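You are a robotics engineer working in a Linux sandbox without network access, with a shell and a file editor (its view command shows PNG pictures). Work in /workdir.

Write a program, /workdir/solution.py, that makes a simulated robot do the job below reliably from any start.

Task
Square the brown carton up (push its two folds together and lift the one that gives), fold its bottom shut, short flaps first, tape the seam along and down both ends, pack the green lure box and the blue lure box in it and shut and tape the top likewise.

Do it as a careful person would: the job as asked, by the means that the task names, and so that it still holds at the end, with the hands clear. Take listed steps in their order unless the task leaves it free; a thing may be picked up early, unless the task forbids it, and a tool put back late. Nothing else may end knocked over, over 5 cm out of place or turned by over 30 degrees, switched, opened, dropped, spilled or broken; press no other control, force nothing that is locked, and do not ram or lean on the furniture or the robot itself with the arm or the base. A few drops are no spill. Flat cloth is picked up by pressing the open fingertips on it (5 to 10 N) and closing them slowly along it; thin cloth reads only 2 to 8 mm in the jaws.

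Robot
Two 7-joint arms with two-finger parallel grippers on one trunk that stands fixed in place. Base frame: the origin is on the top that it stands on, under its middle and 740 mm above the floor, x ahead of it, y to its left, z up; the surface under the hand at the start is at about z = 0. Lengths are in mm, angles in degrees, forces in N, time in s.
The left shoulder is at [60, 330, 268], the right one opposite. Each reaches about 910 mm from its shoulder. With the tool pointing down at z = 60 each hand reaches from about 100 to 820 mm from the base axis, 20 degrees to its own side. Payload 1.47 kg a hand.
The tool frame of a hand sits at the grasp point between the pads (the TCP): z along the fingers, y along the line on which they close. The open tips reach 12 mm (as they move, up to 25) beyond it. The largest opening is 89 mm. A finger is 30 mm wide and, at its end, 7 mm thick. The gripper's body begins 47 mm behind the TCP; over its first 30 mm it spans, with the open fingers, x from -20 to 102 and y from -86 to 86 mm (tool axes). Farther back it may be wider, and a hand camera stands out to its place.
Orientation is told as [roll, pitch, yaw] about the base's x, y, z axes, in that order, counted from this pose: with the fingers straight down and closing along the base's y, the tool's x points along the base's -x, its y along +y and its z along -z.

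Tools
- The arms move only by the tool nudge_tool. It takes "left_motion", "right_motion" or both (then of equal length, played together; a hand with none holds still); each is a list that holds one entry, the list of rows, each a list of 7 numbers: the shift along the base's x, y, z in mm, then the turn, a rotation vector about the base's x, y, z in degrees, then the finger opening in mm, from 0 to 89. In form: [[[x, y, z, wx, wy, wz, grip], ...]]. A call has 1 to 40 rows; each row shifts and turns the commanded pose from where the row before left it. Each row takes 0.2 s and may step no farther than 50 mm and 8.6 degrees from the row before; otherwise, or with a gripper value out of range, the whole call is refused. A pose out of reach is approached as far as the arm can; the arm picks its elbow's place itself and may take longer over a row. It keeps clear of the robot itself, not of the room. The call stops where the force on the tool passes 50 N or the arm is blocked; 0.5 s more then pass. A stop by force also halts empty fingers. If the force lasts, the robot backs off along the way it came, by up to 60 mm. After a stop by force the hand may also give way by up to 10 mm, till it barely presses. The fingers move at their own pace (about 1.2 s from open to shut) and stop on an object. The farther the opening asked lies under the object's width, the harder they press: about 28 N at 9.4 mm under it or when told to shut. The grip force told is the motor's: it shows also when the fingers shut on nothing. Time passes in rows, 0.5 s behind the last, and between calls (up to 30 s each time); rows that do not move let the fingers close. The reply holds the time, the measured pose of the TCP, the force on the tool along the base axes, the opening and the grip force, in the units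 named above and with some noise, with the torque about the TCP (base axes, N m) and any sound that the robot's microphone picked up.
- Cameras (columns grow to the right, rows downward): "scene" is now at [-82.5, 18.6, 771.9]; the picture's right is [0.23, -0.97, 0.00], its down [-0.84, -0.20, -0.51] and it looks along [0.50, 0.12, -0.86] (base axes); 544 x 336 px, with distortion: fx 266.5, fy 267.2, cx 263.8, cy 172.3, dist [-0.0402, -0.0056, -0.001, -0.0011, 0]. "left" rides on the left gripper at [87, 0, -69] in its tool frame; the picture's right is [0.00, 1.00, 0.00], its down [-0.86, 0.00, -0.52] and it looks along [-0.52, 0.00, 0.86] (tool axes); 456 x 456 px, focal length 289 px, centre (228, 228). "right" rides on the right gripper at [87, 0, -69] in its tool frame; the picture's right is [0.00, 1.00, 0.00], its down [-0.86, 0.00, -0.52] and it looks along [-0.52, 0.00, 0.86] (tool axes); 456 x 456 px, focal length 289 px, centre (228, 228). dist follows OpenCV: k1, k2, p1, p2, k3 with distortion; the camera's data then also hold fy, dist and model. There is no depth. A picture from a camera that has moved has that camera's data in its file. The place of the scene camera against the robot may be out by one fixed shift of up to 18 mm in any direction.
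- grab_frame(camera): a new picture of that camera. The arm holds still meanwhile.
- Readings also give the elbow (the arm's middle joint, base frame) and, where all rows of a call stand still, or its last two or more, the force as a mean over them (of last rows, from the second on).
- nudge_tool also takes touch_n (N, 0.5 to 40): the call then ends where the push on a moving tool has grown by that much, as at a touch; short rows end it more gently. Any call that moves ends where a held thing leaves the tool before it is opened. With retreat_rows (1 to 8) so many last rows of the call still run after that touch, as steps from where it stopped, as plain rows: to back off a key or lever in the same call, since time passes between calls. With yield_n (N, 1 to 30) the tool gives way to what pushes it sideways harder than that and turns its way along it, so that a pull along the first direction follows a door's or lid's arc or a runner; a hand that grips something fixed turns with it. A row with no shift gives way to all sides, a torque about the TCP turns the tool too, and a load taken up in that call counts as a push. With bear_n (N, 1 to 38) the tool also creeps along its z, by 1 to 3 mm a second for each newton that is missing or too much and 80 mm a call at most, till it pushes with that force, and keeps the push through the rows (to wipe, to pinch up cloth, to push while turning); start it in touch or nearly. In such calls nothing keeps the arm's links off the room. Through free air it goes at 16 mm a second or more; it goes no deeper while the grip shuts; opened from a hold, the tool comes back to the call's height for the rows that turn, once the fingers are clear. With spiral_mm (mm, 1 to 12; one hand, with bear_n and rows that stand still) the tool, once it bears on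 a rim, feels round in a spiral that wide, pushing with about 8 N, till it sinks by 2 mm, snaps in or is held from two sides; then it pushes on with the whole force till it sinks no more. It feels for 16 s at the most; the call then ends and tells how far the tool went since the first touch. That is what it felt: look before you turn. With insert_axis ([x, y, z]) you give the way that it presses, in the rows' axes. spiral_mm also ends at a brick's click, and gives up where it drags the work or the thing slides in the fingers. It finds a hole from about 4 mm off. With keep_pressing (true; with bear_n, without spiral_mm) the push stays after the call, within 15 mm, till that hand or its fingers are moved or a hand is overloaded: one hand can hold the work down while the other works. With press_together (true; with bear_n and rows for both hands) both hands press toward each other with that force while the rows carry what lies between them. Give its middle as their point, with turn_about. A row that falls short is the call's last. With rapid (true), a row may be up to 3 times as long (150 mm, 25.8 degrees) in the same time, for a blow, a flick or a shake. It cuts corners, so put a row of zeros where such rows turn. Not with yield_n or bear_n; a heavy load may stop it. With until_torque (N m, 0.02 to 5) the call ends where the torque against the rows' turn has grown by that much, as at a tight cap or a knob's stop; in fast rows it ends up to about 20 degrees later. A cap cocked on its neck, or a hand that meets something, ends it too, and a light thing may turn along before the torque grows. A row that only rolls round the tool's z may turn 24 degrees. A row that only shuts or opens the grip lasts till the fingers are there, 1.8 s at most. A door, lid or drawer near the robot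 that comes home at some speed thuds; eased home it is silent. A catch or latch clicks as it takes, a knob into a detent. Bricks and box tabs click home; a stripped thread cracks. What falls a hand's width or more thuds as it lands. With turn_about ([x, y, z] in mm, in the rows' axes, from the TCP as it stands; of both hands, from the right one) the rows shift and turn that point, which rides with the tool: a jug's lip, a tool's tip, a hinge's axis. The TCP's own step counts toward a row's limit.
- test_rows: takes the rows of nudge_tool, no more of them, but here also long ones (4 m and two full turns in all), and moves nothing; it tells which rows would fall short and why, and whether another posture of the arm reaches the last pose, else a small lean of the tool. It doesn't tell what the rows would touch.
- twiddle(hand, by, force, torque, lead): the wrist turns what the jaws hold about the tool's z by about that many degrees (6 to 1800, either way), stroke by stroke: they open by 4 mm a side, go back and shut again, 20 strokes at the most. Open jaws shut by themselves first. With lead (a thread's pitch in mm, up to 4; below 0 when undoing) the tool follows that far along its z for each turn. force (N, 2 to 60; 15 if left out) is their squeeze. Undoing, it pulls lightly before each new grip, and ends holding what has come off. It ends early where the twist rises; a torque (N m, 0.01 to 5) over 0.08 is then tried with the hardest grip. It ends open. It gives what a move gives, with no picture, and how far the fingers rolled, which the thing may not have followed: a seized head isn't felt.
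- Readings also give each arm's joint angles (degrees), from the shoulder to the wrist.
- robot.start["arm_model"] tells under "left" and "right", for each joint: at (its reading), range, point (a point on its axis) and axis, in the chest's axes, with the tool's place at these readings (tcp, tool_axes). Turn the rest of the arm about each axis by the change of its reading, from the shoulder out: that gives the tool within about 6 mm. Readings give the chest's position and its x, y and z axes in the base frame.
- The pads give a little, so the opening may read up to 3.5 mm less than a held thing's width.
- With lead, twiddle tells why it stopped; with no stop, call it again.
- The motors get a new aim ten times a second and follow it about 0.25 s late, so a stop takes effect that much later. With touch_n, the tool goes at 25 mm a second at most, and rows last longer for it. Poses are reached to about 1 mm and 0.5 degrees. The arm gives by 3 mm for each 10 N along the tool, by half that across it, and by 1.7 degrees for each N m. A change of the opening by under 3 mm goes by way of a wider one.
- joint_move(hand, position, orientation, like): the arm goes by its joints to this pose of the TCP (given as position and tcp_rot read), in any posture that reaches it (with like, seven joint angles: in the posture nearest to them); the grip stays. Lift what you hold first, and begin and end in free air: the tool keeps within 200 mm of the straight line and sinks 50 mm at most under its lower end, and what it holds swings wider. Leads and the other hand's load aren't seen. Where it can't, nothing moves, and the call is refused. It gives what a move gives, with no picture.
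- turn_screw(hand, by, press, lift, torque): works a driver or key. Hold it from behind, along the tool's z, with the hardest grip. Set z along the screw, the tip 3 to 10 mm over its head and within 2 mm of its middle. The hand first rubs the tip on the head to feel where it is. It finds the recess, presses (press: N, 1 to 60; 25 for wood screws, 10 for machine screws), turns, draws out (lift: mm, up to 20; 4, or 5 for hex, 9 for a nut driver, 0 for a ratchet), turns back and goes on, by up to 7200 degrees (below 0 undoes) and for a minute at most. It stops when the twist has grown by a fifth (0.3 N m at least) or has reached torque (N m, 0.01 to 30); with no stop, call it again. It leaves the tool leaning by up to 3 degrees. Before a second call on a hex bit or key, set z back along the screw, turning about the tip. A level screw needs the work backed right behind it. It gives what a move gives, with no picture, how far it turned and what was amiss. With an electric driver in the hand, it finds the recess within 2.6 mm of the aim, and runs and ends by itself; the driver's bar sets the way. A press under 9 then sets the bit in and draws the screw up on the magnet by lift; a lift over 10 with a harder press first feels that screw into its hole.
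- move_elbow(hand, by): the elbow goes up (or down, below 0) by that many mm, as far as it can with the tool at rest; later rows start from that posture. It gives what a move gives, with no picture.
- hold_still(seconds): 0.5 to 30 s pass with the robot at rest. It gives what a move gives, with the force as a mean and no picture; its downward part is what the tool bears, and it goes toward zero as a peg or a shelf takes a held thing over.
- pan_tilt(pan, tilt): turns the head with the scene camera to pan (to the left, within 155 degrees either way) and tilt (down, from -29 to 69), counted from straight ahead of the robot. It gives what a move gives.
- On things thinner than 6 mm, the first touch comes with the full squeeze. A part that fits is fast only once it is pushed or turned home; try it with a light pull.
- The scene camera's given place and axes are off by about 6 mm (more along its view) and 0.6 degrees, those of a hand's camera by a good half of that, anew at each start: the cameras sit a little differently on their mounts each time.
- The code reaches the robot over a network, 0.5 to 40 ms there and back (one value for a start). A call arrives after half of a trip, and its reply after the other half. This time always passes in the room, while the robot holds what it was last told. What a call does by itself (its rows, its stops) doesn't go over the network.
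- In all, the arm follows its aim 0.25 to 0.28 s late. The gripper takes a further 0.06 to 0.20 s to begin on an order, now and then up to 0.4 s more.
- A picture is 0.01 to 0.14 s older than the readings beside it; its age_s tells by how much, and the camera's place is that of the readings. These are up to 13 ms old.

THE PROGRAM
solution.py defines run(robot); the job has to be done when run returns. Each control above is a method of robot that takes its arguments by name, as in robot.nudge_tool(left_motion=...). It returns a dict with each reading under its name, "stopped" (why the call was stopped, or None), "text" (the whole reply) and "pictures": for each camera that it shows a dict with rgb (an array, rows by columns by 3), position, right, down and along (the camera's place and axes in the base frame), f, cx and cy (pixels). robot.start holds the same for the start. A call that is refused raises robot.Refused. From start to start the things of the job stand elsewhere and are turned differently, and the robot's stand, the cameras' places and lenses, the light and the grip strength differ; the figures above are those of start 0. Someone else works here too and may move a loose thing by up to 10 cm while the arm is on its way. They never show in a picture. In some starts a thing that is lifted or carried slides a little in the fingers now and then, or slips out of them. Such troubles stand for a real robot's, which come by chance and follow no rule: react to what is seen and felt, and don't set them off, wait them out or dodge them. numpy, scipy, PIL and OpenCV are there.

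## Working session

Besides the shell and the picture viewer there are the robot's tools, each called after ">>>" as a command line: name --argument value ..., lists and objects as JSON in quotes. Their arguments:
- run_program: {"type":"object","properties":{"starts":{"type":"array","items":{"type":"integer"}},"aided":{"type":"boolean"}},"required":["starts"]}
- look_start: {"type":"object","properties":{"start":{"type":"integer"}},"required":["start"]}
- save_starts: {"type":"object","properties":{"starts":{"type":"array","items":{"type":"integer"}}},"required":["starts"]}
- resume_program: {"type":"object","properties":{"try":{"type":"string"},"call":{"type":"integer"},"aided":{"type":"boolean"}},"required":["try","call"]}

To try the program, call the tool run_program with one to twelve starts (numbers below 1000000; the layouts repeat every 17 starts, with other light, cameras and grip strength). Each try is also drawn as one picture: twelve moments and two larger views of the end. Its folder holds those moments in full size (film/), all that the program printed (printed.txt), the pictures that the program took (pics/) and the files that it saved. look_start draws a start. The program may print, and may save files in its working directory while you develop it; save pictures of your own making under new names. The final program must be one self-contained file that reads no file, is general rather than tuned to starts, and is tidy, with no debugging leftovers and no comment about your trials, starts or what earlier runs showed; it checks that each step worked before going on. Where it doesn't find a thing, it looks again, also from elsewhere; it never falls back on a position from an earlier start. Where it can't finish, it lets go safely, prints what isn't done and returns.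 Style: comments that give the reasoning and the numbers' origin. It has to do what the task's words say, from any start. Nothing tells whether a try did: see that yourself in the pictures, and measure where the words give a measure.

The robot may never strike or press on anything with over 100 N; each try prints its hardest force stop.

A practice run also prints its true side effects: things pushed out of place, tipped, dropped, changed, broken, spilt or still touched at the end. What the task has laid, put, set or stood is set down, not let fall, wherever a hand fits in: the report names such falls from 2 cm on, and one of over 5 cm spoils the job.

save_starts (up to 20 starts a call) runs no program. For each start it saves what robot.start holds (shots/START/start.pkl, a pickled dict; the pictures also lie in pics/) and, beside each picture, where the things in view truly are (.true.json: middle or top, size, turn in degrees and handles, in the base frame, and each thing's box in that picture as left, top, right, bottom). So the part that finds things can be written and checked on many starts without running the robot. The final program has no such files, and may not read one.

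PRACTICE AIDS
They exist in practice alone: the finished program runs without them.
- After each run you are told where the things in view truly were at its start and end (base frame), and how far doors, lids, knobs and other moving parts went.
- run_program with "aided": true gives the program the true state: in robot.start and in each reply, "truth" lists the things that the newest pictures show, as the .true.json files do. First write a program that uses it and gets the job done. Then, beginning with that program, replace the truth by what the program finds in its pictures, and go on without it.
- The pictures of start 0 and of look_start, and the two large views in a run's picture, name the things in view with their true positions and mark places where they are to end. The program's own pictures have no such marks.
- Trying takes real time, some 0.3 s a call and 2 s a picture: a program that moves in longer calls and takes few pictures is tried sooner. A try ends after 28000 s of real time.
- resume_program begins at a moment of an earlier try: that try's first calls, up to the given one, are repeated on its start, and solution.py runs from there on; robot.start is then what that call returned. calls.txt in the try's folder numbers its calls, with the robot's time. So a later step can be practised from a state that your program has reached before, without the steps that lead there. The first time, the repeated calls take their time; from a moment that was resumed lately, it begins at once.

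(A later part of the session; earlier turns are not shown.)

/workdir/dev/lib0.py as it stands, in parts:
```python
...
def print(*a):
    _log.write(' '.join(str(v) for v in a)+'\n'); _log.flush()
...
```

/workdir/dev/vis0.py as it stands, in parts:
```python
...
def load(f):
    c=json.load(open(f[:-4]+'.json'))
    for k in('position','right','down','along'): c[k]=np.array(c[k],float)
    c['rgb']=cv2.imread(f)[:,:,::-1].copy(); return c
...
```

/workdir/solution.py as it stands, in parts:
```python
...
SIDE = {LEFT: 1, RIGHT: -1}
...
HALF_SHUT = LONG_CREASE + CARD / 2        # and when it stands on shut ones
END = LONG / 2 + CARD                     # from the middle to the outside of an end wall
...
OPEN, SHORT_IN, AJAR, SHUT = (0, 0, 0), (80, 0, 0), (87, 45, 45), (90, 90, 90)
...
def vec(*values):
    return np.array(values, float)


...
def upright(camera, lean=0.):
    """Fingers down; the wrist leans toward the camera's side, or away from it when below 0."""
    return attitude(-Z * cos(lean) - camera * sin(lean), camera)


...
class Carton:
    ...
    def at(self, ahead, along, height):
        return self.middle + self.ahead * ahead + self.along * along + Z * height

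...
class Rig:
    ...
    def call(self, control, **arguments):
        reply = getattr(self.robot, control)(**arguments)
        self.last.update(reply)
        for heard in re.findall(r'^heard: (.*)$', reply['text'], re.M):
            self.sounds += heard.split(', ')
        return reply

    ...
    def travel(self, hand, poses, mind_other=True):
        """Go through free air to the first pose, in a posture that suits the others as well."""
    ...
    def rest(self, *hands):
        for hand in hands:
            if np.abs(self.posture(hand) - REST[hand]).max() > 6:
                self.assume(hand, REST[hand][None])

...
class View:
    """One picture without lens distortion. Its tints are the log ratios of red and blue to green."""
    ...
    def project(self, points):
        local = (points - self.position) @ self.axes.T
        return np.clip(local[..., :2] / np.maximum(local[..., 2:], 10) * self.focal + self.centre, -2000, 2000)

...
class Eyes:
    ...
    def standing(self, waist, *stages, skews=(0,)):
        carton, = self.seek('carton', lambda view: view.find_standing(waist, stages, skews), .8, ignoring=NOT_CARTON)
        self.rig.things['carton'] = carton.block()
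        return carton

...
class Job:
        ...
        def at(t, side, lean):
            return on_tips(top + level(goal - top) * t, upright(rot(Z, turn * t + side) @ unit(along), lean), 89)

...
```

```bash
cd /workdir/dev; cat h_tails.py; echo ------; cat tails.py; echo ------; cat harness.py; sed -n 386,400p ../solution.py; sed -n 938,972p ../solution.py; sed -n 1140,1180p ../solution.py
```

```text
def _look(job,hand,place,side,lean):
    axes=upright(side,lean)
    job.rig.travel(hand,[(place-axes@vec(87,0,-69),axes)]); job.rig.call('grab_frame',camera=hand); job.rig.rest(hand)
def after(job,i):
    try:
        if i==0 and LEAF:
            for y in(-250,-80): _look(job,RIGHT,vec(420,y,290),-X,22)
        if i in(6,11):
            c=job.eyes.standing(HALF_OPEN if i==6 else HALF_SHUT,SHUT)
            for h in HANDS: _look(job,h,c.at(0,SIDE[h]*(END+170),c.top+110),c.along*SIDE[h],15)
    except Trouble as t: log('look failed',t)
LEAF=True
------
from vt import *
import sys
pat=sys.argv[1]; ims=[]
for d in frames(pat,step=(6,11),cam=['left','right']):
    f=d['T'].get('brown carton'); p=d['pic']
    if not f or abs(p['along'][1])<.6 or len(d['load']['right']): continue
    waist=HALF_OPEN if f['centre'][2]>100 else HALF_SHUT
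    m,yaw,sk=true_standing(d,waist); c=Carton(m,heading(yaw),waist); side=SIDE[d['camera']]
    v=View(p); 
    g=np.array([[c.at(a,side*END,c.top-z) for a in np.arange(-45,46,1.)] for z in np.arange(-10,92,1.)])
    px=(v.project(g)*2-.5).astype(np.float32)
    im=cv2.remap(p['rgb'],px,None,cv2.INTER_LINEAR).astype(float); im=np.clip(im*200/np.percentile(im[20:,:,0],95),0,255).astype(np.uint8)
    im=big(im,1.4)
    for z in range(0,91,10): im[int((z+10)*1.4):int((z+10)*1.4)+1,:14 if z==50 else 6]=(0,255,255)
    ims.append(tag(im,d['id'][4:].split('#')[0]+d['camera'][0].upper()+('b' if waist>100 else 't')))
show(ims,8)
------

_log=open('log.txt','w')
np.set_printoptions(precision=1,suppress=True,linewidth=220)
def log(*a):
    _log.write(' '.join(f'{v:.1f}' if isinstance(v,float) else str(v) for v in a)+'\n'); _log.flush()
_N=[0];_STEP=[0];_T={}
_call=Rig.call
def _brief():
    out=[]
    for n,t in _T.items():
        if 'brown carton ' in n and 'now' in t:
            if 'left wall' in n or 'right wall' in n or (abs(t['now'])<4 and 'flap' in n): continue
            out.append(''.join(w[0] for w in n.replace('brown carton ','').split())+f":{t['now']}")
        elif n=='brown carton' or 'lure' in n or 'gun' in n: out.append(f"{n[:5]}@{[int(v) for v in t['centre']]}y{t['yaw']:.0f}t{t.get('tilt',0):.0f}".replace(' ',''))
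    return ' '.join(sorted(out))
def _logged(self,control,**k):
    n=len(self.sounds); r=_call(self,control,**k); _N[0]+=1
    if control=='grab_frame':
        import pickle
        _T.clear(); _T.update({t['name']:t for t in r.get('truth',[])})
        pickle.dump(dict(camera=k['camera'],pic=r['pictures'][k['camera']],last={a:b for a,b in self.last.items() if a not in('pictures','text')},step=_STEP[0],things=dict(self.things),load=dict(self.load),cal=(_JOB[0].eyes.correction,_JOB[0].eyes.bench)),open(f'frame_{_N[0]:03d}.pkl','wb'))
        log(f"#{_N[0]} {self.last['time_s']:.0f}s pic",k['camera'],_brief())
    else:
        hs=[h for h in HANDS if h+'_motion' in k or k.get('hand')==h]
        log(f"#{_N[0]} {r['time_s']:.0f}s",control[:5],*[f"{h[0].upper()} {np.round(self.measured(h)[0]).astype(int)} F{self.force(h)} w{self.width(h)}"+(f" g{self.last[h+'_grip_force']:.0f}" if self.opening[h]==0 else '')+(f" q{self.posture(h).astype(int)}" if control=='joint_move' else '') for h in hs],
            {a:b for a,b in k.items() if a in('touch_n','bear_n')} or '',*self.sounds[n:],'' if not r['stopped'] else 'STOP '+r['stopped'][11:75], '')
        if 'out of reach' in r['text']: log('   !!',[l for l in r['text'].split('\n') if 'out of reach' in l],self.posture(LEFT),self.posture(RIGHT))
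    return r
Rig.call=_logged
def _f(v):
    if isinstance(v,Carton): return f'{v.middle[:2]} y{yaw_of(v.along):.1f} skew{v.skew:.1f} {v.flaps}'
    if isinstance(v,(tuple,list)): return '('+' '.join(_f(x) for x in v)+')'
    if isinstance(v,np.ndarray): return f'y{yaw_of(v):.1f}' if v.shape==(3,) and abs(np.linalg.norm(v)-1)<1e-6 else ''.join(str(int(x)) for x in v) if v.dtype==bool else str(v) if v.ndim==1 else '..'
    return f'{v:.2f}' if isinstance(v,(float,np.floating)) else str(v)
def _spy(cls,name):
    f=getattr(cls,name)
    def g(*a,**k):
        r=f(*a,**k); log('   >',name,*[x for x in a[1:2] if isinstance(x,str)],_f(r)); return r
    setattr(cls,name,g)
for _n in('find_lying','find_standing','find_lure','find_gun'): _spy(View,_n)
for _n in('fallen_gun','wall_up','taped','lure_below','lure_centred','holds_lure','held_gun'): _spy(Eyes,_n)
for _n in('plan_lure','drag'): _spy(Job,_n)
_JOB=[None]; _init=Job.__init__; _steps=Job.steps
def _i(self,robot): _init(self,robot); _JOB[0]=self
Job.__init__=_i
def _wrap(i,name,f):
    def g():
        import traceback
        log('=====',i,name,'call',_N[0]); _STEP[0]=i
        try: f(); after(_JOB[0],i)
        except Trouble as t:
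            log('TROUBLE',t,[f.line[:60] for f in traceback.extract_tb(t.__traceback__)[1:3]]); _JOB[0].rig.call('grab_frame',camera='scene'); raise
    return name,g
def _s(self):
    if FIRST: prepare(self)
    return [_wrap(i,*s) for i,s in enumerate(_steps(self)) if FIRST<=i<=LAST]
Job.steps=_s
def after(job,i): pass
_run=run
def run(robot):
    import pickle,traceback
    if 'arm_model' not in robot.start or 'chest position' not in robot.start:
        d=pickle.load(open('/workdir/shots/7/start.pkl','rb'))
        for k in('arm_model','chest position'): robot.start.setdefault(k,d[k])
    _N[0]=CALL0
    try: _run(robot); log('===== end call',_N[0])
    except Exception:
        log(*[l for l in traceback.format_exc().split('\n') if '~~' not in l and '^^' not in l and 'File' not in l][-7:]); log('Traceback')
def prepare(job):
    import pickle,glob
    d=pickle.load(open([f for f in sorted(glob.glob(f'/workdir/runs/{FROM}/frame_*.pkl')) if int(f[-7:-4])<=CALL0][-1],'rb'))
    job.eyes.correction,job.eyes.bench=d['cal']; job.rig.things=d['things']; job.gun_home=GUN_STATION
    job.loose=list(LURES)[max(0,min(2,FIRST-8)):]
    for h in HANDS:
        if job.rig.last[h+'_grip_force']>10: job.rig.opening[h]=0
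class Rig:
    """The robot's controls, with the commanded poses kept and the replies checked."""

    def __init__(self, robot):
        self.robot, self.last = robot, dict(robot.start)
        chest = vec(*self.last['chest position'])
        self.arm = {hand: Arm(self.last['arm_model'][hand], chest, SIDE[hand]) for hand in HANDS}
        self.pose = {hand: self.measured(hand) for hand in HANDS}
        self.opening = {hand: min(self.width(hand), 89.) for hand in HANDS}
        self.load = {hand: NO_LOAD for hand in HANDS}               # balls round what a hand holds
        self.things = {}                                            # blocks round what lies about
        self.sounds = []
        self.chance = np.random.RandomState(1)                      # for the search of free ways

    def measured(self, hand):
class Eyes:
    """Takes pictures, finds the things in them, and keeps the rig's map of the things up to date."""

    def __init__(self, rig):
        self.rig = rig
        self.bench = {}                                   # its tint in each camera
        self.correction = np.zeros(3), np.eye(3)          # of the head camera's place and axes
        self.held_offset = np.zeros(3)                    # the right camera's error at the held gun

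    def picture(self, camera='scene', ignoring=(), arms=True):
        """A view in which the robot and some of the things count as unseen."""
        rig = self.rig
        if camera in HANDS and rig.width(camera) < 1.5:      # shut fingers would hide the middle of the view
            rig.set_grip(**{camera: 60})
        view = View(rig.call('grab_frame', camera=camera)['pictures'][camera])
        if camera == 'scene':
            view.position, view.axes = view.position + self.correction[0], view.axes @ self.correction[1].T
        else:
            view.seen[-24:] = 0     # the gripper's housing
        for hand in HANDS:
            tcp, axes = rig.measured(hand)
            view.hide([tcp + solid @ axes.T for solid in finger_solids(rig.width(hand))])
            if arms:
                middles, radii = rig.arm[hand].balls(rig.posture(hand)[None], rig.load[hand])
                count = len(ARM_BALLS) if hand == camera else len(radii)
                view.hide([middle + BALL * radius for middle, radius in zip(middles[0, :count], radii)])
                view.hide([np.vstack([ring(level(rig.arm[hand].base, z), radius) for z, radius in ((0, 66), (250, 52))])])
        if arms:
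            view.hide([block_corners(block_between((-100, -30, 0), (x, 30, z))) for x, z in ((15, 130), (-40, 500))])     # the mast
        view.hide([block_corners((*rig.things[name][:2], rig.things[name][2] + 3)) for name in ignoring if name in rig.things])
        if self.bench.get(camera) is None:
            self.bench[camera] = view.bench_tint()
        view.sort_colours(USUAL_BENCH if self.bench[camera] is None else self.bench[camera])
        return view

GUN_STATION = vec(270, -510, 0), heading(13)     # where the gun is easy to pick up
TURNING_PLACE = vec(305, -435, 0)                # round here its handle can swing clear of everything

# The bench that the carton and the hands round it need; the second block is under the left camera
# while that hand leans back from the rising wall.
WORK_AREA = [block_between((70, -330, 0), (470, 20, 60)), block_between((190, 20, 0), (470, 135, 60)),
             block_between((285, 135, 0), (355, 270, 60))]
LEFT_FOOT = block_between((-100, 270, 0), (120, 395, 200))      # where the left arm stands
BEYOND_BENCH = block_between((-900, FREE_BENCH[1][1], 0), (900, 900, 200))
# Where a lure box may wait. To take it up again the right hand needs it 160 from the left arm's axis,
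# and the left hand, which alone reaches past y = 300, needs 205.
PARKING = [lure_block(vec(x, y, 0), heading(yaw)) for x in range(70, 311, 15) for y in range(60, 361, 15)
           for yaw in range(0, 180, 30) if np.hypot(x - 60, y - 330) >= (205 if y > 300 else 160)]
JAW_ROOM = 30.      # what an open jaw needs beside a box

ATTEMPTS = 7
TOP_FORCE, END_FORCE = 7.5, 6.6      # tape takes from 4 N on; on an end wall, over 6 lever the jaws open
GUN_LIFT = vec(20, 10, 170)      # steeply, for the roller points at a basket
# How far down the ends the roller runs. With the tape's free end that makes a good 50, as the leaflet shows.
LEFT_TAIL, RIGHT_TAIL = 46., 36.
ROLLER_OUT = END + ROLLER_RADIUS
# The gun's way back over the carton, as stations: along the seam, above the top, rise of the handle.
TO_LEFT_END = [(-100, 60, 45), (END, 45, 60), (ROLLER_OUT + 20, 10, 82), (ROLLER_OUT + 10, -LEFT_TAIL, 92)]
# Balls round the fingertips and knuckles of jaws that are 80 open.
OPEN_JAWS = np.array([[x, side * y, z, radius] for side in (1, -1)
                      for x, y, z, radius in ((-9, 44, 5, 6), (9, 44, 5, 6), (0, 50, -25, 16), (0, 62, -60, 22))])


class Job:
    def __init__(self, robot):
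        self.rig = Rig(robot)
        self.eyes = Eyes(self.rig)
        self.gun_home = None        # where the gun was found
        self.gun_in_hand = None     # its origin and axes in the right tool's frame
        self.strip_laid = False     # from when a strip has reached its end till it has been looked at
        self.put_back = None        # how to be rid of what a hand is carrying
        self.loose = list(LURES)    # the lure boxes that are not packed yet
        self.over_carton = set()    # and those that have been lifted to be packed
        self.doubted = np.zeros(3)  # where a lure box seemed not to be held by its middle

    def let_go(self):
```

```bash
cd /workdir; cat > dev/h_inspect.py <<'EOF'


def run(robot):
    import pickle
    d = pickle.load(open('/workdir/shots/7/start.pkl', 'rb'))
    for k in ('arm_model', 'chest position'):
        robot.start.setdefault(k, d[k])
    job = Job(robot)
    rig = job.rig
    c = job.eyes.standing(HALF_SHUT, SHUT)
    for h in HANDS:
        axes = upright(c.along * SIDE[h], 15)
        rig.travel(h, [(c.at(0, SIDE[h] * (END + 170), c.top + 110) - axes @ vec(87, 0, -69), axes)])
        pic = rig.call('grab_frame', camera=h)['pictures'][h]
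        v = View(pic)
        g = np.array([[c.at(a, SIDE[h] * END, c.top - z) for a in np.arange(-90, 91, 1.)] for z in np.arange(-20, 106, 1.)])
        im = cv2.remap(pic['rgb'], (v.project(g) * 2 - .5).astype(np.float32), None, cv2.INTER_LINEAR)
        cv2.imwrite(f'end_{h}.png', im[..., ::-1])
        rig.rest(h)
EOF
cat final_109.py dev/h_inspect.py > solution.py; python3 -m py_compile solution.py && echo ok
```

```text
ok
```

>>> resume_program --try "110_start191" --call 517

```text
start 191: the program ran to its end; ended at 934 s after 7 calls; force stops 0; side effects: none; picture: runs/111_start191/film.png
truly, at the start (base frame, mm): green lure box middle [215.0, 125.0, 16.0], turned -12.0 degrees; brown carton inside top [177.0, -76.0, 79.0], turned -80.0 degrees; blue lure box middle [106.0, 224.0, 16.0], turned 7.0 degrees; carton leaflet middle [551.0, -158.0, 133.0], turned -83.0 degrees; red sock middle [437.0, 363.0, 22.0]; yellow wiping cloth middle [581.0, 176.0, 22.0]; brown carton back top flap middle [319.0, -203.0, 11.0], turned to 0.0 degrees (shut 90.0, open 0.0); blue wiping cloth middle [624.0, 318.0, 21.0]; washing basket middle [622.0, 264.0, 25.0], turned -90.0 degrees; brown carton front top flap middle [294.0, -56.0, 2.0], turned to 0.0 degrees (shut 90.0, open 0.0); brown carton left top flap middle [284.0, -22.0, 8.0], turned to 0.0 degrees (shut 90.0, open 0.0); brown carton back wall middle [239.0, -217.0, 11.0], turned to 178.0 degrees (shut 90.0, open 0.0); brown carton left wall middle [208.0, -35.0, 8.0], turned to 2.0 degrees (shut 90.0, open 0.0); brown carton back bottom flap middle [159.0, -231.0, 11.0], turned to 0.0 degrees (shut 90.0, open 0.0); brown carton front bottom flap middle [133.0, -83.0, 2.0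], turned to 0.0 degrees (shut 90.0, open 0.0); brown carton left bottom flap middle [131.0, -48.0, 8.0], turned to 0.0 degrees (shut 90.0, open 0.0)
truly, at the end (base frame, mm): brown carton middle [377.0, -32.0, 45.0], turned -89.0 degrees; blue lure box middle [304.0, -46.0, 55.0], turned -58.0 degrees; red sock middle [437.0, 363.0, 22.0]; red tape gun middle [238.0, -303.0, 29.0], turned -78.0 degrees; red sock middle [420.0, -670.0, 24.0]; teal t-shirt middle [626.0, -580.0, 39.0]; shirt basket middle [622.0, -576.0, 35.0], turned -90.0 degrees; brown carton right wall middle [302.0, -147.0, 45.0], turned to 89.3 degrees (shut 90.0, open 0.0)
truly, parts that move: brown carton back top flap turns from 90 (shut) to 0 (open) degrees: 0 at the start, 0 to 90.3 on the way, 51.9 at the end; brown carton front top flap turns from 90 (shut) to 0 (open) degrees: 0 at the start, -2.4 to 90.3 on the way, 51.5 at the end; brown carton left top flap turns from 90 (shut) to 0 (open) degrees: 0 at the start, 0 to 95.9 on the way, 87.5 at the end; brown carton back wall turns from 90 (shut) to 0 (open) degrees: 178 at the start, 50 to 178 on the way, 90.7 at the end; brown carton left wall turns from 90 (shut) to 0 (open) degrees: 2 at the start, 2 to 130 on the way, 89.3 at the end; brown carton back bottom flap turns from 90 (shut) to 0 (open) degrees: 0 at the start, -1 to 90.3 on the way, 89.9 at the end; brown carton front bottom flap turns from 90 (shut) to 0 (open) degrees: 0 at the start, 0 to 90.3 on the way, 89.9 at the end; brown carton left bottom flap turns from 90 (shut) to 0 (open) degrees: 0 at the start, -5.9 to 146.6 on the way, 89.7 at the end
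```

```bash
cd /workdir; ls runs | tail -2; ls runs/111*/
```

```text
110_start201
111_start191
calls.txt
end_left.png
end_right.png
film
film.png
pics
printed.txt
solution.py
```

```bash
cd /workdir; cat > dev/h_inspect.py <<'EOF'


_tape = Job.tape


def _tape_and_look(job, waist):
    _tape(job, waist)
    rig = job.rig
    try:
        c = job.eyes.standing(waist, SHUT)
        for h in HANDS:
            axes = upright(c.along * SIDE[h], 15)
            rig.travel(h, [(c.at(0, SIDE[h] * (END + 170), c.top + 110) - axes @ vec(87, 0, -69), axes)])
            pic = rig.call('grab_frame', camera=h)['pictures'][h]
            g = np.array([[c.at(a, SIDE[h] * END, c.top - z) for a in np.arange(-60, 61, 1.)] for z in np.arange(-15, 100, 1.)])
            im = cv2.remap(pic['rgb'], (View(pic).project(g) * 2 - .5).astype(np.float32), None, cv2.INTER_LINEAR)
            cv2.imwrite(f'end_{"b" if waist > 100 else "t"}_{h}.png', im[..., ::-1])
            rig.rest(h)
    except Trouble as t:
        print('look failed', t)


Job.tape = _tape_and_look
EOF
cat final_109.py dev/h_inspect.py > solution.py; python3 -m py_compile solution.py && echo ok
```

```text
ok
```

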